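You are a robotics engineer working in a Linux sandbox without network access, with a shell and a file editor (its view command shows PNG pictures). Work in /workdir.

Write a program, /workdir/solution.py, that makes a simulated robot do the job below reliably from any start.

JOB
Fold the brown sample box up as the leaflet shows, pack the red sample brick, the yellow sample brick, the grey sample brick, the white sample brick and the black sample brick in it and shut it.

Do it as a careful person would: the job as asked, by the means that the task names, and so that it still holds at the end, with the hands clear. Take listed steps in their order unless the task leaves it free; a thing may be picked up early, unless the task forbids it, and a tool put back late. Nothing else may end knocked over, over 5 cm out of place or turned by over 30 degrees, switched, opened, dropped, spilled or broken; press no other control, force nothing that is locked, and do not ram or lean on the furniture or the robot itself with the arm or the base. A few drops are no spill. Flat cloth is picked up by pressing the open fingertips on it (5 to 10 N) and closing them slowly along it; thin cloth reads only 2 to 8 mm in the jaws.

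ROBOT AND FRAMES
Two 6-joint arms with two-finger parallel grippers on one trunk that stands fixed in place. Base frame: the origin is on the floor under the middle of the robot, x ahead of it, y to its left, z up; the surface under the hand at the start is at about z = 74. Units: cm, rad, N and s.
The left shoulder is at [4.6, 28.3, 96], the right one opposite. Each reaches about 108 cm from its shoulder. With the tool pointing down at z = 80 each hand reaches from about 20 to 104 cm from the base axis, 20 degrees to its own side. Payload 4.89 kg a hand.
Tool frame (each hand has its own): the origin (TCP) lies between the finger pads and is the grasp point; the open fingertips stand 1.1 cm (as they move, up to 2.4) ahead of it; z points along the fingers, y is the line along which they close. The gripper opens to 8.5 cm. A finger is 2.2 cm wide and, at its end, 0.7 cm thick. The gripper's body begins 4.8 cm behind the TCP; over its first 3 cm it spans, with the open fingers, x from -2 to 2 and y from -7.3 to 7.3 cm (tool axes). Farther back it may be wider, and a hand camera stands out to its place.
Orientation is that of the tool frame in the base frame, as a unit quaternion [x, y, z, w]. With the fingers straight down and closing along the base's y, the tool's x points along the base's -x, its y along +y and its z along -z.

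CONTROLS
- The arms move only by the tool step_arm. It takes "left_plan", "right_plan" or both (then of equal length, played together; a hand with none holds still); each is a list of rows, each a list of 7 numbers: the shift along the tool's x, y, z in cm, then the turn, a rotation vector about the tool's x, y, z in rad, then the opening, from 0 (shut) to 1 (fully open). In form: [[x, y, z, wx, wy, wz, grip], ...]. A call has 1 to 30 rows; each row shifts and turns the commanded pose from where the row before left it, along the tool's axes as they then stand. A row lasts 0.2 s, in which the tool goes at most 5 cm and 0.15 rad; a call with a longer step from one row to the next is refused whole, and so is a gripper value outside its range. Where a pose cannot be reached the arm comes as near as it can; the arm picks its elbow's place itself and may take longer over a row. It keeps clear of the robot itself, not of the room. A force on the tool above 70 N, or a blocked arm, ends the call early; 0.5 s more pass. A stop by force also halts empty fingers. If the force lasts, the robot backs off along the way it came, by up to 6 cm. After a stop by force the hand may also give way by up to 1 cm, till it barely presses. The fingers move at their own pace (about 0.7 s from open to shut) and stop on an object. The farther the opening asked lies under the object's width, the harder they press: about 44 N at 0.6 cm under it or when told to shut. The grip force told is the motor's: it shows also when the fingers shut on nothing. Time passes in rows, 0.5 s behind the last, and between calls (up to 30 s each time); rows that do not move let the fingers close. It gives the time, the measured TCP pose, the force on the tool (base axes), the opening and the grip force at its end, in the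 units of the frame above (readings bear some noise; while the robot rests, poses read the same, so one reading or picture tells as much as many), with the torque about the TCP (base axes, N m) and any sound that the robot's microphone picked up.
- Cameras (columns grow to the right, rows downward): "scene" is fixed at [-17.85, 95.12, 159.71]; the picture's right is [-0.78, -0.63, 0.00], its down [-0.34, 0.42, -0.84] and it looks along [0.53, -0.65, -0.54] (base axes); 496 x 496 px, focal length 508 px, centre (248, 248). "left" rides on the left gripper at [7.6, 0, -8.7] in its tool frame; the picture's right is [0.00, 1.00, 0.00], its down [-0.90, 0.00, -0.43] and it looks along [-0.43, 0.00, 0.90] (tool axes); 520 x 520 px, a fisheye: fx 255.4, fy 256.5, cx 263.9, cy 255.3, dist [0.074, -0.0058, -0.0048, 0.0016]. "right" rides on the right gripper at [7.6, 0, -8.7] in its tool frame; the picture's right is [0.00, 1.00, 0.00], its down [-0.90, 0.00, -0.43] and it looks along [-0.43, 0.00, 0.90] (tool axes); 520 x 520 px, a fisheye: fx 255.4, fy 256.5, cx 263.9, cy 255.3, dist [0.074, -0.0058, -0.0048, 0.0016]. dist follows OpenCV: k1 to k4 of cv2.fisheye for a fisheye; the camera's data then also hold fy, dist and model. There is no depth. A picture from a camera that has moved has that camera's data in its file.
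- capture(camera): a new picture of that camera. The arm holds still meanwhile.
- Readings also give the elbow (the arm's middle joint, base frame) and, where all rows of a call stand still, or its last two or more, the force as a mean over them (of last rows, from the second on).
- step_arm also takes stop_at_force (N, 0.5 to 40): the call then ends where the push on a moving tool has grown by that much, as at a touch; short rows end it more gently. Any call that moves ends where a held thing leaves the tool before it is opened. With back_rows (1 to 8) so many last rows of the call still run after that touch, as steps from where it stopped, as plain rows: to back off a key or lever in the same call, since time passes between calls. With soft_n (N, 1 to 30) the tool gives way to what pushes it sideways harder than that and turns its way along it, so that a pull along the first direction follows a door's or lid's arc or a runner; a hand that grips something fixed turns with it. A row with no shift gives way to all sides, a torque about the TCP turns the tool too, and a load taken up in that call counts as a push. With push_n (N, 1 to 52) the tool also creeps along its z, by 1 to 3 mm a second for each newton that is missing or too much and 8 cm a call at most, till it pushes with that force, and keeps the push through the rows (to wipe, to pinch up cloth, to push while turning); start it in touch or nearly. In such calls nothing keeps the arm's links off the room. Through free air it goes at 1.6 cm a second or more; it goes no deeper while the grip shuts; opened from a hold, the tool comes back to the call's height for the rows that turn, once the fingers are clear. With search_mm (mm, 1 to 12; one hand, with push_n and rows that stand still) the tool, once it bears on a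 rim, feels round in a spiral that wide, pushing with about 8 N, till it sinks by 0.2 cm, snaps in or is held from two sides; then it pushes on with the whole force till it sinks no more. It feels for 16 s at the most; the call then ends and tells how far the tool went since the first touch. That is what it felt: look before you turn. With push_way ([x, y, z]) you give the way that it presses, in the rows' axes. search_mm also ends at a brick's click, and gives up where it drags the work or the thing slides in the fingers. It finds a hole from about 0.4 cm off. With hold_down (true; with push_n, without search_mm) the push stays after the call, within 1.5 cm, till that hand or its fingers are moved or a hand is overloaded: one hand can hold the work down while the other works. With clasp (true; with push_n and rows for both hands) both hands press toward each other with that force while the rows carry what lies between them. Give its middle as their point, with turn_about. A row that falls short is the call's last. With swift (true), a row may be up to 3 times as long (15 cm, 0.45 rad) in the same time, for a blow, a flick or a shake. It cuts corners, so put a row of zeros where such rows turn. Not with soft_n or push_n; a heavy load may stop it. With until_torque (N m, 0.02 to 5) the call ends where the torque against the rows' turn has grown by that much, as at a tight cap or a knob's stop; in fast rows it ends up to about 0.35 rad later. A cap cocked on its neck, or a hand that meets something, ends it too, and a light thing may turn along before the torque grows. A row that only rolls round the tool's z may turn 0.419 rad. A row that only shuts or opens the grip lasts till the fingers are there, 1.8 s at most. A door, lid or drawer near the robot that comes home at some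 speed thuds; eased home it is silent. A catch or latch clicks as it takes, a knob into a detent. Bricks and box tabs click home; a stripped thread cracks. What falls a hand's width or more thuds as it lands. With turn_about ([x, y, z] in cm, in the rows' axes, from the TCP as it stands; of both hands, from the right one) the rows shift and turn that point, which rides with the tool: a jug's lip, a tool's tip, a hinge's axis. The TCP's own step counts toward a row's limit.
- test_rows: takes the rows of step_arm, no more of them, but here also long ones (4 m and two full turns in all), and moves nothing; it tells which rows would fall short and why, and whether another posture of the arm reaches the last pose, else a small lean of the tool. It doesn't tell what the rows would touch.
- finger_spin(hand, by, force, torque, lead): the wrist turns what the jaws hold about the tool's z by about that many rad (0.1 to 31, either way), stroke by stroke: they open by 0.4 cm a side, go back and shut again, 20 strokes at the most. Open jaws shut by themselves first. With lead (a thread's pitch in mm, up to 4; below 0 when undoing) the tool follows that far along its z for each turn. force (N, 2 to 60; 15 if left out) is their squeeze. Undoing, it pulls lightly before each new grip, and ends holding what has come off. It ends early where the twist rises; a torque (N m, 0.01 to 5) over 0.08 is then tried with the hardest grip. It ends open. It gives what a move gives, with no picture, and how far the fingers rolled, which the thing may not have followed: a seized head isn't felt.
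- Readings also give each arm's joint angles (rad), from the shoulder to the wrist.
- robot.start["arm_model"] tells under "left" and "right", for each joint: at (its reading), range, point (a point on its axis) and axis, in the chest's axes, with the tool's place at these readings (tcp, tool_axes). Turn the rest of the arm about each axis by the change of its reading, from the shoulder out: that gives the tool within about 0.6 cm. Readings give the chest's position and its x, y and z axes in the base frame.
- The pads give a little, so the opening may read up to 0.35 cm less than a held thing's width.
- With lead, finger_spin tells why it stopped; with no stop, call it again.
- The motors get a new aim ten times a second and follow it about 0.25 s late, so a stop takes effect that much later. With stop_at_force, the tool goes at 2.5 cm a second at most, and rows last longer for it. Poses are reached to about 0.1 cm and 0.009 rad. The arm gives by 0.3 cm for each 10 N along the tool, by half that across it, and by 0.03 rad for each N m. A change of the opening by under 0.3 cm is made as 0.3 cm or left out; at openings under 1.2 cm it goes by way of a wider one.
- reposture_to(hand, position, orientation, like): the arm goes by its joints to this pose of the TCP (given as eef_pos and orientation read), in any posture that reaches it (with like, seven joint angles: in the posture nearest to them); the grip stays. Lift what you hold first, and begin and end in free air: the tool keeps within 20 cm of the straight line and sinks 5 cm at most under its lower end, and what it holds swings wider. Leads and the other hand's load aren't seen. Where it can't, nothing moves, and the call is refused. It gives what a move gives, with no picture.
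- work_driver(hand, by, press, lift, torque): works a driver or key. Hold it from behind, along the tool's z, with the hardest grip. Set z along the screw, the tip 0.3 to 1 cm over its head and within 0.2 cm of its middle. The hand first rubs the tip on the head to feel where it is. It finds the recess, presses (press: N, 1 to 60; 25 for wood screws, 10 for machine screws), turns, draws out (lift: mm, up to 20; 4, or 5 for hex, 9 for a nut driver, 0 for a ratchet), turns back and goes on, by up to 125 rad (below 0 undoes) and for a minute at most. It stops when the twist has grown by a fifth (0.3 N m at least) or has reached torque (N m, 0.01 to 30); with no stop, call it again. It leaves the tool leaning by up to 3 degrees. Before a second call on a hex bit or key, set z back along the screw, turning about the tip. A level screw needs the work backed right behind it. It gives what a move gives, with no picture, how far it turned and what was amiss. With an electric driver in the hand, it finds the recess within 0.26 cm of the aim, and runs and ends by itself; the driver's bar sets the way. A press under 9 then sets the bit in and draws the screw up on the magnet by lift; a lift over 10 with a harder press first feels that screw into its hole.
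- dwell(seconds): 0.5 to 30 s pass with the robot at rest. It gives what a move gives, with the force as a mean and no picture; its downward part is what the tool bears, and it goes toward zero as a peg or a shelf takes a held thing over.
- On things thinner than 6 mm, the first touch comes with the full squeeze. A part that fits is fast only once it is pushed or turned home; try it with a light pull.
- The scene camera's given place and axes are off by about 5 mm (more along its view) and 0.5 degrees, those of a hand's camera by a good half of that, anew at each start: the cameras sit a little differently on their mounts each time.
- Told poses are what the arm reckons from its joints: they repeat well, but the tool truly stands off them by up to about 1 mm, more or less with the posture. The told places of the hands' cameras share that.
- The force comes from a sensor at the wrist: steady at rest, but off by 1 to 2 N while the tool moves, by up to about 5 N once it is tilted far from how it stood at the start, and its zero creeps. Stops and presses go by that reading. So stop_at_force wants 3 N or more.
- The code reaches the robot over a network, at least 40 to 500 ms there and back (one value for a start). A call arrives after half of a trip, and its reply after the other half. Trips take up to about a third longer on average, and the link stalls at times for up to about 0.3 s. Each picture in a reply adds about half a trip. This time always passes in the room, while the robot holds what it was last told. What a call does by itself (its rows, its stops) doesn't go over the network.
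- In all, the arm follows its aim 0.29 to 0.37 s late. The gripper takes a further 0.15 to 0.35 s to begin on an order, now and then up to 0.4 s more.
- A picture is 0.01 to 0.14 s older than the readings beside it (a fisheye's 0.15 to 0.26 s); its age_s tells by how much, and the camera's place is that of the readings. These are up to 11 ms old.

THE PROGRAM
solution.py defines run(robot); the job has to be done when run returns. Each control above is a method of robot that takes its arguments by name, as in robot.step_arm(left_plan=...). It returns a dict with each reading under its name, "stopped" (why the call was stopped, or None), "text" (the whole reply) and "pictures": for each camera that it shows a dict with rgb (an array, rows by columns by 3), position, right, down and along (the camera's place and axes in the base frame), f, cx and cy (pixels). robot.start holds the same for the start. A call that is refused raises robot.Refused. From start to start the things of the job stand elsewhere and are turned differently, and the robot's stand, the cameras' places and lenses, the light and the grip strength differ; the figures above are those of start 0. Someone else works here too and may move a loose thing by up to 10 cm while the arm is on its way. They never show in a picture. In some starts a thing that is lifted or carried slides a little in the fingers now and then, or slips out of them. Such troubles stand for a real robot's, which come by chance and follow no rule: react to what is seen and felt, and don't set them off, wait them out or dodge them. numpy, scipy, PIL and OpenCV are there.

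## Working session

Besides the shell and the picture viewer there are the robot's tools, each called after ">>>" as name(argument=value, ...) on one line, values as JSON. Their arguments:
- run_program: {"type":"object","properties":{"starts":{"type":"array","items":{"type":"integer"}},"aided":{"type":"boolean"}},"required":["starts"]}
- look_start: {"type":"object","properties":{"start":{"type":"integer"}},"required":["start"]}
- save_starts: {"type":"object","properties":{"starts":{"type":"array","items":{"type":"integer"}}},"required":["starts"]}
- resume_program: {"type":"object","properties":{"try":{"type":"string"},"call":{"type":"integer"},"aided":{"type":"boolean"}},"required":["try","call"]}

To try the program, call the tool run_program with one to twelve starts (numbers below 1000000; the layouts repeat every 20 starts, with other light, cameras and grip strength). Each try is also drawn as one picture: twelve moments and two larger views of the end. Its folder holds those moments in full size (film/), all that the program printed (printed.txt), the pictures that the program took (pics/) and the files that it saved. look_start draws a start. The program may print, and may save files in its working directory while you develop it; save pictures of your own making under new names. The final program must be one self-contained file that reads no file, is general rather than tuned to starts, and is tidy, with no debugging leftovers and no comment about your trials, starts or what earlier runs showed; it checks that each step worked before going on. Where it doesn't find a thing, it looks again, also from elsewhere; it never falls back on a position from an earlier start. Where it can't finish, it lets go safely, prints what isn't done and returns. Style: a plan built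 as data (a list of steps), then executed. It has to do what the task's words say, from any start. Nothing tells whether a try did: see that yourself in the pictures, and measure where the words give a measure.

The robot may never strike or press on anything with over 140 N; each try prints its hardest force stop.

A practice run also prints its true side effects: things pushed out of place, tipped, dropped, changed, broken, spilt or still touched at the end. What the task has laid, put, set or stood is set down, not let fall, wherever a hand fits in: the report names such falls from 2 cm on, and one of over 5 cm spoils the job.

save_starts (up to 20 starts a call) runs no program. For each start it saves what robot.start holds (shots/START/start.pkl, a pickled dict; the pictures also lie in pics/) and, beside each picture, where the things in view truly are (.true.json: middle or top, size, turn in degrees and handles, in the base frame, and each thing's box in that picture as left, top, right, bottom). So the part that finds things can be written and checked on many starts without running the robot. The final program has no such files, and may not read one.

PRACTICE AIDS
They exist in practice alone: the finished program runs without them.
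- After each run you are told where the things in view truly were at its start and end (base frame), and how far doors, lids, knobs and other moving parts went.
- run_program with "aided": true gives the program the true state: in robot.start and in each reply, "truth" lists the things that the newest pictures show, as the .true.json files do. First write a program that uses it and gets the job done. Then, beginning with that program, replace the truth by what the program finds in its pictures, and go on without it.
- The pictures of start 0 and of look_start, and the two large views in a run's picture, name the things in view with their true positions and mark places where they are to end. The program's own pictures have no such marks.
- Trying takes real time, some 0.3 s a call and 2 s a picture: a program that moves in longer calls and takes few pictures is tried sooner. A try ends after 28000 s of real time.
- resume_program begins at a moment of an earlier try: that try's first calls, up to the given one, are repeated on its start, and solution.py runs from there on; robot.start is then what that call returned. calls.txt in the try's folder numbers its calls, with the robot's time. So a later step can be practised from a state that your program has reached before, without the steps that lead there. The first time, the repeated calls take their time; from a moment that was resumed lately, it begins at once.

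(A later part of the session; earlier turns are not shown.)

```bash
cd /workdir; cat src/a_base.py src/b_vision.py
```

```text
"""Fold the sample box up, pack the five sample bricks in it and shut it.

Lengths are in cm, angles in degrees. The box has a frame of its own: the origin lies on the table
under the middle of its floor, U points to its right side wall and V to its lid. PLAN, at the end of
this file, lists the steps; run() executes them and checks each one.
"""
import contextlib
import copy
import functools
import itertools
import re
from collections import namedtuple

import cv2
import numpy as np
from scipy.optimize import least_squares
from scipy.spatial import cKDTree
from scipy.spatial.distance import cdist
from scipy.spatial.transform import Rotation

TABLE = 74.0
CARD = 0.25
U, V, Z = np.eye(3)
HANDS = ('left', 'right')
OTHER = {'left': 'right', 'right': 'left'}
SIDE = {-1: 'left', 1: 'right'}


class Trouble(Exception):
    """Something is not as the step needs it."""


# ---------------------------------------------------------------------------------- geometry

def vec(*values):
    return np.array(values, float)


def unit(v):
    return v / np.linalg.norm(v)


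def cross(a, b):
    return vec(a[1] * b[2] - a[2] * b[1], a[2] * b[0] - a[0] * b[2], a[0] * b[1] - a[1] * b[0])


def sin(degrees):
    return np.sin(np.radians(degrees))


def cos(degrees):
    return np.cos(np.radians(degrees))


def wrap(degrees):
    return (degrees + 180) % 360 - 180


def turn(axis, degrees):
    """The rotation matrix about a unit axis."""
    k = np.array([[0, -axis[2], axis[1]], [axis[2], 0, -axis[0]], [-axis[1], axis[0], 0]])
    return np.eye(3) + sin(degrees) * k + (1 - cos(degrees)) * k @ k


def frame(z, y):
    """The tool's axes with the fingers pointing along z and closing along y."""
    return np.column_stack([cross(y, z), y, z])


class Place:
    """A frame that lies on the table."""

    def __init__(self, x, y, yaw):
        self.x, self.y, self.yaw = float(x), float(y), float(wrap(yaw))
        self.origin, self.axes = vec(x, y, TABLE), turn(Z, yaw)

    def to_base(self, points):
        return self.origin + points @ self.axes.T

    def from_base(self, points):
        return (points - self.origin) @ self.axes

    def locate(self, place):
        """Where a place that is given in this frame lies in the base frame."""
        return Place(*self.to_base(vec(place.x, place.y, 0))[:2], self.yaw + place.yaw)

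    def distance(self, other):
        return np.hypot(self.x - other.x, self.y - other.y)

    def near(self, other, cm, degrees):
        return self.distance(other) < cm and abs(wrap(self.yaw - other.yaw)) < degrees


ROOM = Place(0, 0, 0)


# ------------------------------------------------------------------------ the box and the bricks

def cut_pattern():
    """The blank's panels: name -> (parent, a point on the crease, outward direction, corners)."""
    def strip(v0, half0, v1, half1):
        return [(-half0, v0), (half0, v0), (half1, v1), (-half1, v1)]

    panels = {
        'floor': (None, (0, 0), U, strip(-7.4, 9.65, 7.4, 9.65)),
        'front wall': ('floor', (0, -7.4), -V, strip(-7.4, 9.78, -12.15, 9.78)),
        'wall top': ('front wall', (0, -12.15), -V, strip(-12.15, 9.35, -12.8, 9.35)),
        'inner wall': ('wall top', (0, -12.8), -V, strip(-12.8, 9.35, -17.33, 9.1)),
        'back wall': ('floor', (0, 7.4), V, strip(7.4, 9.65, 12.15, 9.65)),
        'lid': ('back wall', (0, 12.15), V, strip(12.15, 9.22, 25.85, 9.22)),
        'flap': ('lid', (0, 25.85), V, strip(25.85, 8.65, 29.6, 7.5)),
    }
    halves = {
        'side': ('floor', (9.65, 0), (1, 0), [(9.65, -7.2), (14.25, -7.2), (14.25, 7.2), (9.65, 7.2)]),
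        'front ear': ('{} side', (0, -7.2), (0, -1),
                      [(9.95, -7.2), (14.1, -7.2), (14.1, -11.05), (13.1, -13.05), (9.95, -13.05)]),
        'back ear': ('{} side', (0, 7.2), (0, 1),
                     [(9.95, 7.2), (14.1, 7.2), (14.1, 10.5), (13.1, 12.5), (9.95, 12.5)]),
        'tab': ('inner wall', (0, -17.33), (0, -1), [(3.6, -17.33), (7.1, -17.33), (7.1, -17.67), (3.6, -17.67)]),
        'wing': ('lid', (9.22, 0), (1, 0),
                 [(9.22, 12.7), (9.95, 12.85), (10.8, 13.45), (11.7, 14.7), (13, 17), (13, 23.65), (9.22, 25.1)]),
    }
    for side, name in SIDE.items():
        for part, (parent, (u, v), (du, dv), corners) in halves.items():
            panels[f'{name} {part}'] = (parent.format(name), (side * u, v), vec(side * du, dv, 0),
                                        [(side * a, b) for a, b in corners])
    return {name: (parent, vec(*crease, CARD / 2), cross(outward, Z),
                   np.array([(u, v, z) for z in (0, CARD) for u, v in corners]))
            for name, (parent, crease, outward, corners) in panels.items()}


PANELS = cut_pattern()


def box_solids(place, folds):
    """The corners of each panel in the base frame, with the creases at these angles."""
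    frames, solids = {None: (place.axes, place.origin)}, []
    for name, (parent, crease, axis, corners) in PANELS.items():
        axes, origin = frames[parent]
        if folds.get(name):
            folded = axes @ turn(axis, folds[name])
            axes, origin = folded, origin + (axes - folded) @ crease
        frames[name] = axes, origin
        solids.append(origin + corners @ axes.T)
    return solids


def surface(solids, density=1):
    """Points spread over convex solids, for telling how near the hands come."""
    points = [np.zeros((0, 3))]
    for corners in solids:
        rim = np.linspace(corners, np.roll(corners, 1, axis=0), 9 * density).reshape(-1, 3)
        points.append(np.linspace(rim, corners.mean(0), 3 * density, endpoint=False).reshape(-1, 3))
    return np.vstack(points)


BRICKS = ('red', 'yellow', 'grey', 'white', 'black')
BRICK_LENGTH = 6.4
BRICK_SECTIONS = ((3.0, 1.9), (1.9, 3.0))


class Brick(namedtuple('Brick', 'place width height')):
    """A brick that lies on a face or on a long side; its length runs along its place's U."""

    def corners(self):
        signs = np.array([(u, v, z) for z in (0, 1) for u, v in ((-1, -1), (1, -1), (1, 1), (-1, 1))])
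        return self.place.to_base(signs * (BRICK_LENGTH / 2, self.width / 2, self.height))


# ------------------------------------------------------------------------------------ seeing

# Hues are log(red / green) and log(blue / green), less those of the table in the same picture.
GREEN, BROWN, PLAIN, YELLOW, RED, UNSEEN = range(6)
NO_COLOUR = (9, 9, 9)
HUES = np.array([(0, 0), (0.35, -0.12), (0.53, -0.38), (0.2, 0.13), (0.39, -0.56), (0.88, -0.14)])
HUE_KINDS = np.array([GREEN, BROWN, BROWN, PLAIN, YELLOW, RED])
BRICK_KINDS = dict(zip(BRICKS, (RED, YELLOW, PLAIN, PLAIN, PLAIN)))


class Grid:
    """Square cells on the table; rows run along the base's x, columns along its y."""

    def __init__(self, middle, half, cell):
        self.low, self.cell = np.asarray(middle[:2], float) - half, cell
        self.shape = tuple(int(2 * h / cell) + 1 for h in np.broadcast_to(half, 2))

    def points(self):
        return self.low + self.cell * np.dstack(np.indices(self.shape))

    def read(self, image, points):
        cells = np.rint((points[..., :2] - self.low) / self.cell).astype(int)
        cells = np.clip(cells, 0, np.array(self.shape) - 1)
        return image[cells[..., 0], cells[..., 1]]

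    def draw(self, solids):
        """The cells that the solids cover."""
        image = np.zeros(self.shape, np.uint8)
        for corners in solids:
            cells = np.rint((corners[:, :2] - self.low)[:, ::-1] / self.cell * 16).astype(np.int32)
            cv2.fillConvexPoly(image, cv2.convexHull(cells), 1, shift=4)
        return image

    def disc(self, radius):
        return cv2.getStructuringElement(cv2.MORPH_ELLIPSE, (2 * round(radius / self.cell) + 1,) * 2)

    def distance_to(self, mask):
        return cv2.distanceTransform((mask == 0).astype(np.uint8), cv2.DIST_L2, 5) * self.cell


class Camera:
    """What is learnt about a hand's camera: how it sits on its mount and how the table looks to it."""

    def __init__(self):
        self.mount = np.zeros(6)
        self.table = None


class View:
    """A hand camera's picture with the robot blotted out, read as if all that it shows lay on the table."""

    def __init__(self, picture, camera, robot_spheres):
        self.picture, self.camera = picture, camera
        logs = np.log(cv2.GaussianBlur(picture['rgb'].astype(np.float32), (0, 0), 0.8) + 4)
        colours = np.dstack([logs[..., 0] - logs[..., 1], logs[..., 2] - logs[..., 1], logs.mean(2)])
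        if camera.table is None:
            rows, columns = colours.shape[:2]
            clear = colours[rows // 16:rows // 2, columns // 5:-columns // 5].reshape(-1, 3)
            table = np.median(clear[clear[:, 0] <= np.percentile(clear[:, 0], 20)], axis=0)
            camera.table = np.median(clear[np.linalg.norm(clear[:, :2] - table[:2], axis=1) < 0.1], axis=0)
        self.colours = colours - camera.table
        eye, axes = self.pose()
        rays = (robot_spheres[:, :3] - eye) @ axes
        sizes = (robot_spheres[:, 3] + 0.4) / np.linalg.norm(rays, axis=1)
        for column, row, angle, size in zip(*self.pixels(rays), sizes):
            if size < 0.5 and angle < 1.5:
                cv2.circle(self.colours, (int(column), int(row)), int(1.25 * picture['f'] * size), NO_COLOUR, -1)

    def pose(self):
        axes = np.column_stack([self.picture[name] for name in ('right', 'down', 'along')])
        return (self.picture['position'] + axes @ self.camera.mount[:3],
                axes @ Rotation.from_rotvec(self.camera.mount[3:], degrees=True).as_matrix())

    def cast(self, points):
        """Where on the table these points seem to lie."""
        eye = self.pose()[0]
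        return eye[:2] + (points[:, :2] - eye[:2]) * (eye[2] - TABLE) / np.maximum(eye[2] - points[:, 2:], 1)

    def rays(self, spots):
        eye, axes = self.pose()
        return (np.insert(spots, 2, TABLE, axis=-1) - eye) @ axes

    def spots(self, rays):
        eye, axes = self.pose()
        return self.cast(eye + rays @ axes.T)

    def pixels(self, rays):
        """The columns and rows of rays in the camera's axes, and their angles in radians off its axis."""
        lens, across = self.picture, np.hypot(rays[..., 0], rays[..., 1]) + 1e-9
        angle = np.arctan2(across, rays[..., 2])
        scale = angle * np.polyval([*lens['dist'][::-1], 1], angle ** 2) / across
        return lens['cx'] + lens['f'] * scale * rays[..., 0], lens['cy'] + lens['fy'] * scale * rays[..., 1], angle

    def read(self, spots):
        """The colours and their kinds at a two-dimensional array of spots on the table."""
        column, row, angle = np.float32(self.pixels(self.rays(spots)))
        colours = cv2.remap(self.colours, column, row, cv2.INTER_LINEAR, borderValue=NO_COLOUR)
        misfit = np.linalg.norm(colours[..., None, :2] - HUES, axis=-1)
        kinds = HUE_KINDS[misfit.argmin(-1)]
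        overexposed = (colours + self.camera.table) @ np.float32([2 / 3, -1 / 3, 1]) > np.log(250)
        kinds[overexposed & (kinds == BROWN) & (colours[..., 1] < -0.21)] = YELLOW
        kinds[(kinds == GREEN) & (misfit[..., GREEN] > 0.13)] = UNSEEN
        kinds[np.isin(kinds, (GREEN, BROWN)) & (colours[..., 2] < -1.5)] = UNSEEN
        kinds[(misfit.min(-1) > 0.35) | (angle > 1.02)] = UNSEEN
        return colours, kinds

    def card_map(self, grid):
        """1 where there is card, -1 where there is bare table, else 0."""
        kinds = self.read(grid.points())[1]
        return (kinds == BROWN).astype(np.float32) - (kinds == GREEN)

    def outline(self, solids, reach):
        """Finds the card's edges against the table within reach of the solids' outline."""
        shadows = [self.cast(corners) for corners in solids]
        corners, first, weights, normals = np.vstack(shadows), 0, [], []
        for shadow in shadows:
            hull = first + cv2.convexHull(shadow.astype(np.float32), returnPoints=False).ravel()
            for a, b in zip(hull, np.roll(hull, -1)):
                along = corners[b] - corners[a]
                length = np.linalg.norm(along)
                for part in np.arange(0.4, length - 0.3, 0.5):
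                    weights.append((a, b, part / length))
                    normals.append(vec(along[1], -along[0]) / length)
            first += len(shadow)
        weights, normals = np.array(weights), np.array(normals)
        spots = between(corners, weights)
        grid = Grid(corners.mean(0), np.ptp(corners, axis=0) + 2, 0.1)
        covered = grid.draw(shadows)
        outer = (grid.read(covered, spots + 0.25 * normals) | grid.read(covered, spots + 0.7 * normals)) == 0
        weights, normals, spots = weights[outer], normals[outer], spots[outer]

        offsets = np.arange(-reach - 0.4, reach + 0.41, 0.04)
        colours, kinds = self.read(spots[:, None] + offsets[:, None] * normals[:, None])
        brown = colours[..., 0] - colours[..., 1]
        fall = cv2.filter2D(brown, -1, np.float32([[1] * 6 + [0] + [-1] * 6]) / 6)[:, 10:-10]
        fall[(kinds[:, :-20] != BROWN) | (kinds[:, 20:] != GREEN)] = 0
        found = fall.max(1) > 0.12
        sharp = np.maximum(fall - 0.8 * fall.max(1, keepdims=True), 0)[found]
        edges = spots[found] + normals[found] * (sharp @ offsets[10:-10] / sharp.sum(1))[:, None]
        return weights[found], normals[found], self.rays(edges)


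def between(corners, weights):
    a, b, part = weights[:, 0].astype(int), weights[:, 1].astype(int), weights[:, 2:]
    return corners[a] * (1 - part) + corners[b] * part


def search_box(views, folds, guess, radius, yaws):
    """The place within a radius of the guess where the box's outline suits the views best."""
    grid, best = Grid(guess.origin, radius + 40, 0.5), (-np.inf, guess)
    patch = Grid(guess.origin, 40, 0.5)
    seen = np.clip(sum(view.card_map(grid) for view in views), -1, 1)
    for yaw in yaws:
        shape = patch.draw([views[0].cast(s) for s in box_solids(Place(guess.x, guess.y, yaw), folds)])
        template = 2 * shape.astype(np.float32) - cv2.dilate(shape, patch.disc(2.5))
        scores = cv2.matchTemplate(seen, template, cv2.TM_CCORR)
        row, column = np.unravel_index(scores.argmax(), scores.shape)
        if scores.max() > best[0]:
            best = scores.max(), Place(guess.x - radius + 0.5 * row, guess.y - radius + 0.5 * column, yaw)
    return best[1]


def search_folds(view, place, folds, choices):
    """The one of these choices (each: crease -> angle) that suits the view best."""
    def score(choice):
        shape = grid.draw([view.cast(corners) for corners in box_solids(place, {**folds, **choice})])
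        return (seen * shape).sum() - 2 * sum(abs(angle - folds.get(name, 0)) for name, angle in choice.items())

    grid = Grid(place.origin, 50, 0.2)
    seen = view.card_map(grid)
    return max(choices, key=score)


def fit_box(views, place, folds, doubts, cameras=()):
    """Fits the box's place, the creases in doubt (name -> degrees) and the cameras' mounts to the views.

    Gives the place, the folds, and how many cm of the outline agree with them.
    """
    names = list(doubts)
    start = np.concatenate([[place.x, place.y, place.yaw], [folds.get(n, 0) for n in names]]
                           + [camera.mount for camera in cameras])
    expected = np.concatenate([start[:3 + len(names)], np.zeros(6 * len(cameras))])
    spread = np.array([3, 3, 10] + [doubts[n] for n in names] + [0.3] * 6 * len(cameras))

    def unpack(values):
        for camera, mount in zip(cameras, values[3 + len(names):].reshape(-1, 6)):
            camera.mount = mount
        return Place(*values[:3]), {**folds, **dict(zip(names, map(float, values[3:])))}

    def gaps(values):
        corners = np.vstack(box_solids(*unpack(values)))
        return np.concatenate([((view.spots(rays) - between(view.cast(corners), weights)) * normals).sum(1)
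                               for view, (weights, normals, rays) in zip(views, edges)])

    values = start
    for reach in (1.6, 0.9, 0.5, 0.3):
        edges = [view.outline(box_solids(*unpack(values)), reach) for view in views]
        values = least_squares(lambda x: np.concatenate([gaps(x), 0.1 * (x - expected) / spread]), values,
                               loss='soft_l1', f_scale=reach / 4, x_scale=spread, max_nfev=12).x
    agreeing = 0.5 * np.sum(np.abs(gaps(values)) < 0.2)
    return (*unpack(values), agreeing)


def misfit(view, solids, ground):
    """The square cm of table that show within the solids' outline, and of card beside it, bar the leaflet's."""
    grid = Grid(solids[0].mean(0), 50, 0.2)
    seen, shape = view.card_map(grid), grid.draw([view.cast(corners) for corners in solids])
    within = cv2.erode(shape, grid.disc(0.4))
    beside = cv2.dilate(shape, grid.disc(5)) - cv2.dilate(shape, grid.disc(0.4))
    wrong = (within & (seen < 0)) | (beside & (seen > 0) & (ground.inside(grid.points()) > 2))
    spots = grid.points()[cv2.morphologyEx(wrong, cv2.MORPH_OPEN, grid.disc(0.4)) > 0]
    sights = np.linspace(np.insert(spots, 2, TABLE, axis=1), view.pose()[0], 25)
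    return np.sum(ground.clearance(sights).min(0) > 0.5) * grid.cell ** 2


def find_bricks(view, scene):
    """The loose bricks under the camera, on the table or in the tray: (how well it is seen, name, brick) for each."""
    eye = view.pose()[0]
    grid, found = Grid(eye, 1.1 * (eye[2] - TABLE), 0.15), []
    colours, kinds = view.read(grid.points())
    ground, box = np.isin(kinds, (GREEN, BROWN)), grid.draw([view.cast(corners) for corners in scene.solids()]) > 0
    for kind in (RED, YELLOW, PLAIN):
        names = [name for name in BRICKS if BRICK_KINDS[name] == kind]
        loose = [name for name in names if name not in scene.packed]
        packed = grid.draw([view.cast(scene.packed_corners(name)) for name in names if name not in loose])
        mask = ((kinds == kind) > cv2.dilate(packed, grid.disc(0.3))).astype(np.uint8)
        mask = cv2.morphologyEx(cv2.morphologyEx(mask, cv2.MORPH_CLOSE, grid.disc(0.2)), cv2.MORPH_OPEN, grid.disc(0.3))
        for contour in cv2.findContours(mask, cv2.RETR_LIST, cv2.CHAIN_APPROX_SIMPLE)[0]:
            if not loose or not 9 < cv2.contourArea(contour) * grid.cell ** 2 < 70:
                continue
            hull = grid.low + grid.cell * cv2.convexHull(contour)[:, 0, ::-1]
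            blob = grid.draw([hull])
            ring = cv2.dilate(blob, grid.disc(1.2)) > cv2.dilate(blob, grid.disc(0.5))
            if (ground | box)[ring].mean() < 0.75 or mask[blob > 0].mean() < 0.7:
                continue
            fit, brick = fit_brick(view, hull)
            if kind == PLAIN and not scene.in_tray(brick):
                lightness = (np.percentile(colours[blob > 0, 2], 65)
                             - np.median((colours[..., 2] - 0.23 * (kinds == BROWN))[ring & ground]))
                name = 'white' if lightness > 0.33 else 'grey' if lightness > -0.3 else 'black'
            else:
                name = loose[0]
            if name in loose and fit > (0.6 if scene.in_tray(brick) else 0.72):
                found.append((fit - np.linalg.norm(eye - brick.place.origin) / 200, name, brick))
    return found


def fit_brick(view, hull):
    """The brick whose outline overlaps the hull most, and that overlap."""
    def area_and_middle(polygon):
        m = cv2.moments(polygon)
        return m['m00'], vec(m['m10'], m['m01']) / m['m00']

    hull = hull.astype(np.float32)
    area, middle = area_and_middle(hull)

    def attempt(yaw, section):
        centre = middle
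        for _ in range(3):
            brick = Brick(Place(*centre, yaw), *section)
            shadow = cv2.convexHull(view.cast(brick.corners()).astype(np.float32))
            size, seen = area_and_middle(shadow)
            centre = centre + 0.92 * (middle - seen)
        shared = cv2.intersectConvexConvex(hull, shadow)[0]
        return shared / (area + size - shared) - 0.03 * (section != BRICK_SECTIONS[0]), brick

    (_, _), (a, b), slant = cv2.minAreaRect(hull)
    yaw = slant if a > b else slant + 90
    return max((attempt(yaw + change, section) for section in BRICK_SECTIONS for change in range(-15, 16)),
               key=lambda result: result[0])


class Ground:
    """Where the table is, and where the leaflet may stand: wherever no bare table was seen."""

    TALL, STEEP = 27.5, 2.8

    def __init__(self, views, solids):
        self.grid = grid = Grid((60, 0), vec(60, 90), 0.5)
        if views:
            bare = np.any([view.read(grid.points())[1] == GREEN for view in views], axis=0).astype(np.uint8)
            bare = cv2.morphologyEx(bare, cv2.MORPH_OPEN, grid.disc(1.5))
            _, labels, stats, _ = cv2.connectedComponentsWithStats(bare)
            bare = (labels > 0) & (stats[labels, cv2.CC_STAT_AREA] > 800)
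            table = grid.draw([grid.points()[bare]])
            ahead = cv2.erode(np.maximum.accumulate(table, axis=0), grid.disc(4))
            hidden = (ahead > (bare | grid.draw(solids))).astype(np.uint8)
            blocked = hidden & cv2.dilate(cv2.morphologyEx(hidden, cv2.MORPH_OPEN, grid.disc(5)), grid.disc(2.5))
            blocked |= cv2.dilate(blocked, np.ones((1, 25), np.uint8)) > ahead
        else:
            table = np.zeros(grid.shape, np.uint8)
            blocked = grid.points()[..., 0] > 25
        heights = blocked * np.minimum(self.TALL, 1 + self.STEEP * grid.cell * np.cumsum(blocked, axis=0))
        spots, heights = grid.points()[::3, ::3], heights[::3, ::3]
        self.obstacles = cKDTree(np.vstack([[(0, 0, 0)]] + [np.insert(spots[heights > z], 2, TABLE + z, axis=1)
                                                             for z in np.arange(0, self.TALL, 1.5)]))
        self.to_edge = grid.distance_to(1 - table)

    def inside(self, points):
        """How far the points lie within the table's edge."""
        return self.grid.read(self.to_edge, points)

    def clearance(self, points):
        """How far the points are from all that may stand on the table, up to 20."""
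        return np.minimum(self.obstacles.query(points, distance_upper_bound=20)[0] - 1, 20)
```

```bash
cd /workdir; cat src/c_motion.py
```

```text
# ------------------------------------------------------------------------------------ moving

OPEN = 8.5
LENS = vec(7.6, 0, -8.7)
Pose = namedtuple('Pose', 'p R width')


def tip_depth(width):
    """How far the fingertips stand ahead of the TCP; the fingers swing on an arc."""
    return 2.43 - 5.715 * (1 - np.sqrt(1 - ((width / 2 - 0.6) / 5.715) ** 2))


def pose(tip, R, width, finger=0):
    """The pose that puts a fingertip's inner edge (finger -1 or 1, along the tool's y) or their middle at tip."""
    return Pose(tip - R @ vec(0, finger * width / 2, tip_depth(width)), R, width)


def tip_of(at):
    return at.p + at.R[:, 2] * tip_depth(min(at.width, OPEN))


def shifted(at, shift):
    return at._replace(p=at.p + shift)


def opened(at, width):
    return at._replace(width=width)


def rotation_between(a, b):
    return Rotation.from_matrix(a.R.T @ b.R).as_rotvec()


class Arm:
    """One arm's kinematics, elbow up, and its bulk as spheres."""

    JOINTS = [0, 1, 3, 4, 5, 6]

    def __init__(self, model, start):
        chest, origin = np.array(start['chest axes'], float).T, vec(*start['chest position'])
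        self.rest, self.limits = np.array(model['at'])[self.JOINTS], np.array(model['range'])[self.JOINTS]
        self.points = np.array(model['point'])[self.JOINTS] @ chest.T + origin
        self.axes = np.array([unit(a) for a in np.array(model['axis'])[self.JOINTS]]) @ chest.T
        self.p = chest @ model['tcp'] + origin
        self.R = Rotation.from_matrix(chest @ np.array(model['tool_axes']).T).as_matrix()
        self.hand_length = (self.p - self.points[4]) @ self.R[:, 2]
        wrist, normal = self.wrist(self), self.axes[1]
        self.offset, self.drop = (wrist - self.points[0]) @ normal, (wrist - self.points[3]) @ self.axes[4]
        self.sense = np.sign(cross(normal, self.R[:, 2]) @ self.axes[4])
        self.links = np.diff(self.points[1:4], axis=0)
        self.lengths = [np.linalg.norm(cross(link, normal)) for link in self.links]

    def wrist(self, at):
        return at.p - self.hand_length * at.R[:, 2]

    def forward(self, joints):
        """The TCP's position, the tool's axes and a point on each joint's axis."""
        R, shift, points = np.eye(3), np.zeros(3), []
        for point, axis, change in zip(self.points, self.axes, np.degrees(joints - self.rest)):
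            points.append(R @ point + shift)
            R = R @ turn(axis, change)
            shift = points[-1] - R @ point
        return R @ self.p + shift, R @ self.R, points

    def inverse(self, at):
        """The joint angles for a pose, or None."""
        z, reach = at.R[:, 2], self.wrist(at) - self.points[0]
        level = reach * vec(1, 1, 0)
        if level @ level < (abs(self.offset) + 3) ** 2:
            return None
        normal = unit(self.offset * level + np.sqrt(level @ level - self.offset ** 2) * cross(Z, level))
        pitch = self.sense * unit(cross(normal, z))
        span = reach - self.drop * pitch
        span -= normal * (span @ normal)
        upper, lower = self.lengths
        bend = (upper ** 2 + span @ span - lower ** 2) / (2 * upper * np.linalg.norm(span))
        if abs(bend) >= 1:
            return None
        elbow = upper * turn(normal, -np.degrees(np.arccos(bend))) @ unit(span)
        R, joints = np.eye(3), []
        for axis, old, new in zip(self.axes, (self.axes[1], *self.links, self.axes[4], self.R[:, 2], self.R[:, 0]),
                                  (normal, elbow, span - elbow, pitch, z, at.R[:, 0])):
            k, old = R @ axis, R @ old
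            joints.append(np.arctan2(k @ cross(old, new), old @ new - (k @ old) * (k @ new)))
            R = R @ turn(axis, np.degrees(joints[-1]))
        middle = self.limits.mean(1)
        return middle + np.radians(wrap(np.degrees(self.rest + joints - middle)))

    def slack(self, joints):
        """How many radians the joints are from their ends, or the wrist from lying straight."""
        return min(*(joints - self.limits[:, 0]), *(self.limits[:, 1] - joints), joints[4] - 0.15)

    def spheres(self, at, joints):
        """Rows of (x, y, z, radius) that fill the arm."""
        _, shoulder, elbow, first, second, _ = points = self.forward(joints)[2]
        wrist, outer = self.wrist(at), elbow + 0.95 * (shoulder - points[0])
        return chain((shoulder, outer, 5.5, 11), (outer, elbow, 6, 4), (elbow, first, 4.2, 13),
                     (first - 0.2 * (second - first), second, 4.2, 5), (second - 0.2 * (wrist - second), wrist, 4.2, 5))


def chain(*rods):
    return np.vstack([np.column_stack([np.linspace(a, b, count), np.full(count, radius)])
                      for a, b, radius, count in rods])


HAND_SPHERES = chain(((0, 0, -26), (0, 0, -11), 4.2, 6), ((0, -3, -7), (0, 3, -7), 2.4, 3),
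                     ((8, 0, -9), (-4.5, 0, -11), 2.6, 6))


def hand_spheres(at):
    half, depth = at.width / 2, tip_depth(min(at.width, OPEN))
    fingers = [(x, side * y, z, radius) for side in (-1, 1) for x, y, z, radius in (
        (-0.55, half + 0.35, depth - 0.55, 0.55), (0.55, half + 0.35, depth - 0.55, 0.55),
        (-0.3, half + 0.7, depth - 1.15, 0.65), (0.3, half + 0.7, depth - 1.15, 0.65), (0, half + 0.4, depth - 2, 1.0),
        (0, half + 1.2, depth - 4.2, 1.3), (0, half / 4 + 4.2, -5.5, 2))]
    spheres = np.vstack([HAND_SPHERES, fingers])
    spheres[:, :3] = at.p + spheres[:, :3] @ at.R.T
    return spheres


def gap(spheres, points):
    """How near the spheres come to any of the points."""
    return np.min(cKDTree(points).query(spheres[:, :3])[0] - spheres[:, 3]) if len(points) else np.inf


class Scene:
    """What is known of the things on the table. Packed bricks are placed in the box's frame."""

    def __init__(self):
        self.box, self.folds, self.bricks, self.packed, self.ground = None, {}, {}, {}, Ground([], [])

    def solids(self):
        return box_solids(self.box, self.folds) if self.box else []

    def packed_corners(self, name):
        return self.box.to_base(ROOM.from_base(self.packed[name].corners()) + CARD * Z)

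    def in_tray(self, brick):
        return 'back wall' in self.folds and np.all(np.abs(self.box.from_base(brick.place.origin)[:2]) < (9.7, 7.5))

    def side_of(self, brick):
        return 1 if self.box.from_base(brick.place.origin)[0] > 0 else -1

    def room_at(self, place, overhang=0.0):
        """The cm that the box would have to spare there, from the table's edge and from all that is tall."""
        solids = box_solids(place, self.folds)
        floor = solids[0] + (place.origin - solids[0]) * overhang
        return min(self.ground.inside(floor).min() - 0.5, self.ground.clearance(surface(solids)).min() - 1.5)

    def raised_points(self, without=None, density=1):
        """Points on all of the box and the bricks that stands up from the table."""
        loose = [brick.corners() for name, brick in self.bricks.items() if name != without]
        points = surface(self.solids() + loose + [self.packed_corners(name) for name in self.packed], density)
        return points[points[:, 2] > TABLE + 0.6]


class Hands:
    """Moves the hands through poses that are given in the box's frame, unless another place is named."""

    def __init__(self, robot, scene):
        self.robot, self.scene, self.reading = robot, scene, robot.start
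        self.arms = {hand: Arm(robot.start['arm_model'][hand], robot.start) for hand in HANDS}
        self.aims = {hand: self.measured(hand) for hand in HANDS}
        self.clicks, self.load, self.room = 0, None, np.inf

    def call(self, control, **arguments):
        """Calls one of the robot's controls, keeps its readings and counts the clicks that were heard."""
        reply = control(**arguments)
        self.reading = {**self.reading, **reply}
        self.clicks += ' '.join(re.findall('heard.*', reply['text'])).count('click')
        return reply

    def measured(self, hand):
        return Pose(vec(*self.reading[hand + '_eef_pos']),
                    Rotation.from_quat(self.reading[hand + '_orientation']).as_matrix(), self.opening(hand))

    def opening(self, hand):
        return self.reading[hand + '_opening']

    def force(self, hand):
        return vec(*self.reading[hand + '_contact_force'])

    def holds(self, hand, size):
        return abs(self.opening(hand) - size) < min(0.7, 0.6 * size)

    @contextlib.contextmanager
    def carrying(self, hand, name):
        """Meanwhile a move ends as soon as the thing that is held leaves the jaws."""
        self.load = hand, name, max(self.opening(hand) / 2, self.opening(hand) - 0.7)
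        try:
            yield
        finally:
            self.load = None

    def spheres(self):
        """Rows of (x, y, z, radius) that fill both hands and arms."""
        poses = {hand: self.measured(hand) for hand in HANDS}
        return np.vstack([hand_spheres(at) for at in poses.values()] + [
            self.arms[hand].spheres(at, vec(*self.reading[hand + '_joint angles'])[Arm.JOINTS])
            for hand, at in poses.items()])

    def settle(self, hand):
        """Goes on from where the hand truly is."""
        self.aims[hand] = opened(self.measured(hand), self.aims[hand].width)

    def to_base(self, at, place=None):
        place = place or self.scene.box
        return Pose(place.to_base(at.p), place.axes @ at.R, at.width)

    def to_box(self, at):
        return Pose(self.scene.box.from_base(at.p), self.scene.box.axes.T @ at.R, at.width)

    def aim(self, hand):
        return self.to_box(self.aims[hand])

    def felt_tip(self, hand):
        return tip_of(self.to_box(self.measured(hand)))

    def move(self, hand, poses, step=4.5, place=None, **options):
        return self.play({hand: [self.to_base(at, place) for at in poses]}, step, **options)

    def move_both(self, paths, step):
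        self.play({hand: [self.to_base(at) for at in poses] for hand, poses in paths.items()}, step)

    def shift(self, hand, shifts, step=4.5, **options):
        """Moves by each of the shifts from where the hand is aimed now."""
        return self.move(hand, [shifted(self.aim(hand), shift) for shift in shifts], step, **options)

    def grip(self, hand, width, rows=4):
        self.play({hand: [opened(self.aims[hand], width)] * rows}, 1)

    def push(self, hand, force, poses, **options):
        """Goes through the poses while the hand creeps along the force to keep it up."""
        way, newtons = self.scene.box.axes @ unit(force), float(np.linalg.norm(force))
        self.move(hand, poses, push_n=newtons, push_way=(self.aims[hand].R.T @ way).tolist(), **options)
        aim = self.aims[hand]
        give = 0.015 * newtons * (1 + abs(way @ aim.R[:, 2]))
        self.aims[hand] = shifted(aim, way * ((self.measured(hand).p - aim.p) @ way + give))

    def press(self, hand, force, rows, **options):
        self.push(hand, force, [self.aim(hand)] * rows, **options)

    def wait(self, seconds):
        self.call(self.robot.dwell, seconds=seconds)

    def divide(self, paths, step):
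        """Cuts the hands' paths into rows, in step with each other: a list of {hand: pose}."""
        rows, last = [], {hand: self.aims[hand] for hand in paths}
        for poses in zip(*paths.values()):
            goal = dict(zip(paths, poses))
            turns = {hand: rotation_between(last[hand], goal[hand]) for hand in paths}
            count = max(int(max(np.linalg.norm(goal[hand].p - last[hand].p) / step,
                                np.linalg.norm(turns[hand]) / 0.145) + 0.999) for hand in paths) or 1
            for part in np.arange(1, count + 1) / count:
                rows.append({hand: Pose(at.p + part * (goal[hand].p - at.p),
                                        at.R @ Rotation.from_rotvec(part * turns[hand]).as_matrix(), goal[hand].width)
                             for hand, at in last.items()})
            last = goal
        return rows

    def play(self, paths, step, **options):
        """Plays paths of poses in the base frame. Tells whether a touch that was asked for ended them."""
        rows = self.divide(paths, step)
        while rows:
            batch, rows = rows[:30], rows[30:]
            plans = {}
            for hand in paths:
                poses = [self.aims[hand]] + [row[hand] for row in batch]
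                plans[hand + '_plan'] = [[*map(float, a.R.T @ (b.p - a.p)), *map(float, rotation_between(a, b)),
                                          float(min(b.width / OPEN, 1))] for a, b in zip(poses, poses[1:])]
            text = self.call(self.robot.step_arm, **plans, **options)['text']
            self.aims.update(batch[-1])
            if self.load and self.opening(self.load[0]) < self.load[2]:
                self.settle(self.load[0])
                raise Trouble(f'the {self.load[1]} slipped out')
            if not self.reading['stopped'] and 'out of reach' not in text:
                continue
            for hand in paths:
                self.settle(hand)
            if 'as much as was asked' in text:
                return True
            if 'left the tool' not in text:
                raise Trouble('an arm was held up: ' + ' '.join(re.findall('.*(?:stopped|out of reach).*', text)))
            rows = batch[int(re.search(r'stopped in row (\d+)', text).group(1)):] + rows
            rows = self.divide({hand: [row[hand] for row in rows or batch[-1:]] for hand in paths}, 4.5)
        return False

    def rise(self, hand, height):
        """Lifts the fingertips straight up to a height over the table."""
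        aim = self.aims[hand]
        if tip_of(aim)[2] < TABLE + height - 0.1:
            self.play({hand: [shifted(aim, Z * (TABLE + height - tip_of(aim)[2]))]}, 4.5)

    def reach(self, hand, goal, place=None, heights=(10, 17, 24, 32), room=0.8):
        """Goes up, across and down to a pose, as low over the things on the table as is safe."""
        goal, points = self.to_base(goal, place), self.scene.raised_points()
        for height, bow in [*itertools.product(heights, (0, None)), *itertools.product(heights, (15,))]:
            trial = self.rehearse(Hands.rise, hand, height)
            path = trial and trial.route(hand, goal, height, bow)
            trial = path and trial.rehearse(Rehearsal.play, {hand: path}, 4.5)
            if trial and trial.gap_to(points) > room:
                self.rise(hand, height)
                self.settle(hand)
                self.play({hand: path}, 4.5)
                self.settle(hand)
                self.play({hand: [goal]}, 4.5)
                return
        raise Trouble(f'the {hand} hand has no free way')

    def route(self, hand, goal, height, bow):
        """Poses to above the goal: the joints turn evenly; with a bow, the tips keep to a line bent that far back."""
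        arm, start = self.arms[hand], self.aims[hand]
        goal = shifted(goal, Z * max(0, TABLE + height - tip_of(goal)[2]))
        first, last = arm.inverse(start), arm.inverse(goal)
        if first is None or last is None:
            return None
        path = []
        for part in np.linspace(0, 1, int(np.abs(last - first).max() / 0.125) + 2)[1:-1]:
            p, R, _ = arm.forward(first + part * (last - first))
            line = start.p + part * (goal.p - start.p) - (bow or 0) * sin(180 * part) * U
            path.append(Pose(vec(p[0], p[1], max(p[2], line[2])) if bow is None else line, R, goal.width))
        return path + [goal]

    def need_room(self, cm):
        """Notes the least room that was to spare; less than none is trouble."""
        self.room = min(self.room, cm)
        if cm < 0:
            raise Trouble('there is no room')

    def rehearse(self, skill, *arguments):
        """Goes through a skill in thought. Gives the rehearsal, or None if the arms can't do it."""
        rehearsal = Rehearsal(self)
        try:
            skill(rehearsal, *arguments)
        except Trouble:
            return None
        return rehearsal

    def choose(self, skill, options, enough=0.0, avoid=()):
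        """The first options that leave the arms enough room for a skill, or else those that leave the most."""
        best, most = None, -1
        for arguments in options:
            rehearsal = self.rehearse(skill, *arguments)
            if rehearsal and rehearsal.room > most and rehearsal.gap_to(avoid) > 0.25:
                best, most = arguments, rehearsal.room
                if most >= enough:
                    break
        if best is None:
            raise Trouble(f'the arms have no room to {skill.__name__.replace("_", " ")}')
        return best

    def perform(self, skill, options, enough=0.0, avoid=()):
        skill(self, *self.choose(skill, options, enough, avoid))


class Rehearsal(Hands):
    """Hands that move only in thought, and keep the space that they sweep and the least room that is left."""

    def __init__(self, hands):
        self.arms, self.aims, self.scene = hands.arms, dict(hands.aims), copy.copy(hands.scene)
        self.scene.folds, self.scene.bricks = dict(self.scene.folds), dict(self.scene.bricks)
        self.swept, self.room, self.bulks = [], np.inf, {}

    def measured(self, hand):
        return self.aims[hand]

    def opening(self, hand):
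        return self.aims[hand].width

    def force(self, hand):
        return np.zeros(3)

    def holds(self, hand, size):
        return True

    def push(self, hand, force, poses, **options):
        self.move(hand, poses[-1:])

    def wait(self, seconds):
        pass

    def bulk(self, hand):
        at, arm = self.aims[hand], self.arms[hand]
        if self.bulks.get(hand, [None])[0] is not at:
            joints = arm.inverse(at)
            if joints is None:
                raise Trouble('out of reach')
            own = hand_spheres(at)
            self.bulks[hand] = at, own, np.vstack([own, arm.spheres(at, joints)]), arm.slack(joints)
        return self.bulks[hand][1:]

    def play(self, paths, step, **options):
        for row in self.divide(paths, 4.5):
            self.aims.update(row)
            for hand in row:
                own, whole, slack = self.bulk(hand)
                other = self.bulk(OTHER[hand])[1]
                self.swept.append(own)
                self.need_room(min(20 * (slack - 0.06),
                                   np.min(cdist(whole[:, :3], other[:, :3]) - whole[:, 3:] - other[:, 3]) - 0.5,
                                   np.min(self.scene.ground.clearance(whole[:, :3]) - whole[:, 3]) - 1,
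                                   4 * (np.min((whole[:, 2] - whole[:, 3])[whole[:, 3] > 2]) - TABLE - 0.5)))
        return False

    def gap_to(self, points):
        """How near the hands came to any of the points."""
        return gap(np.vstack(self.swept), points) if self.swept else np.inf
```

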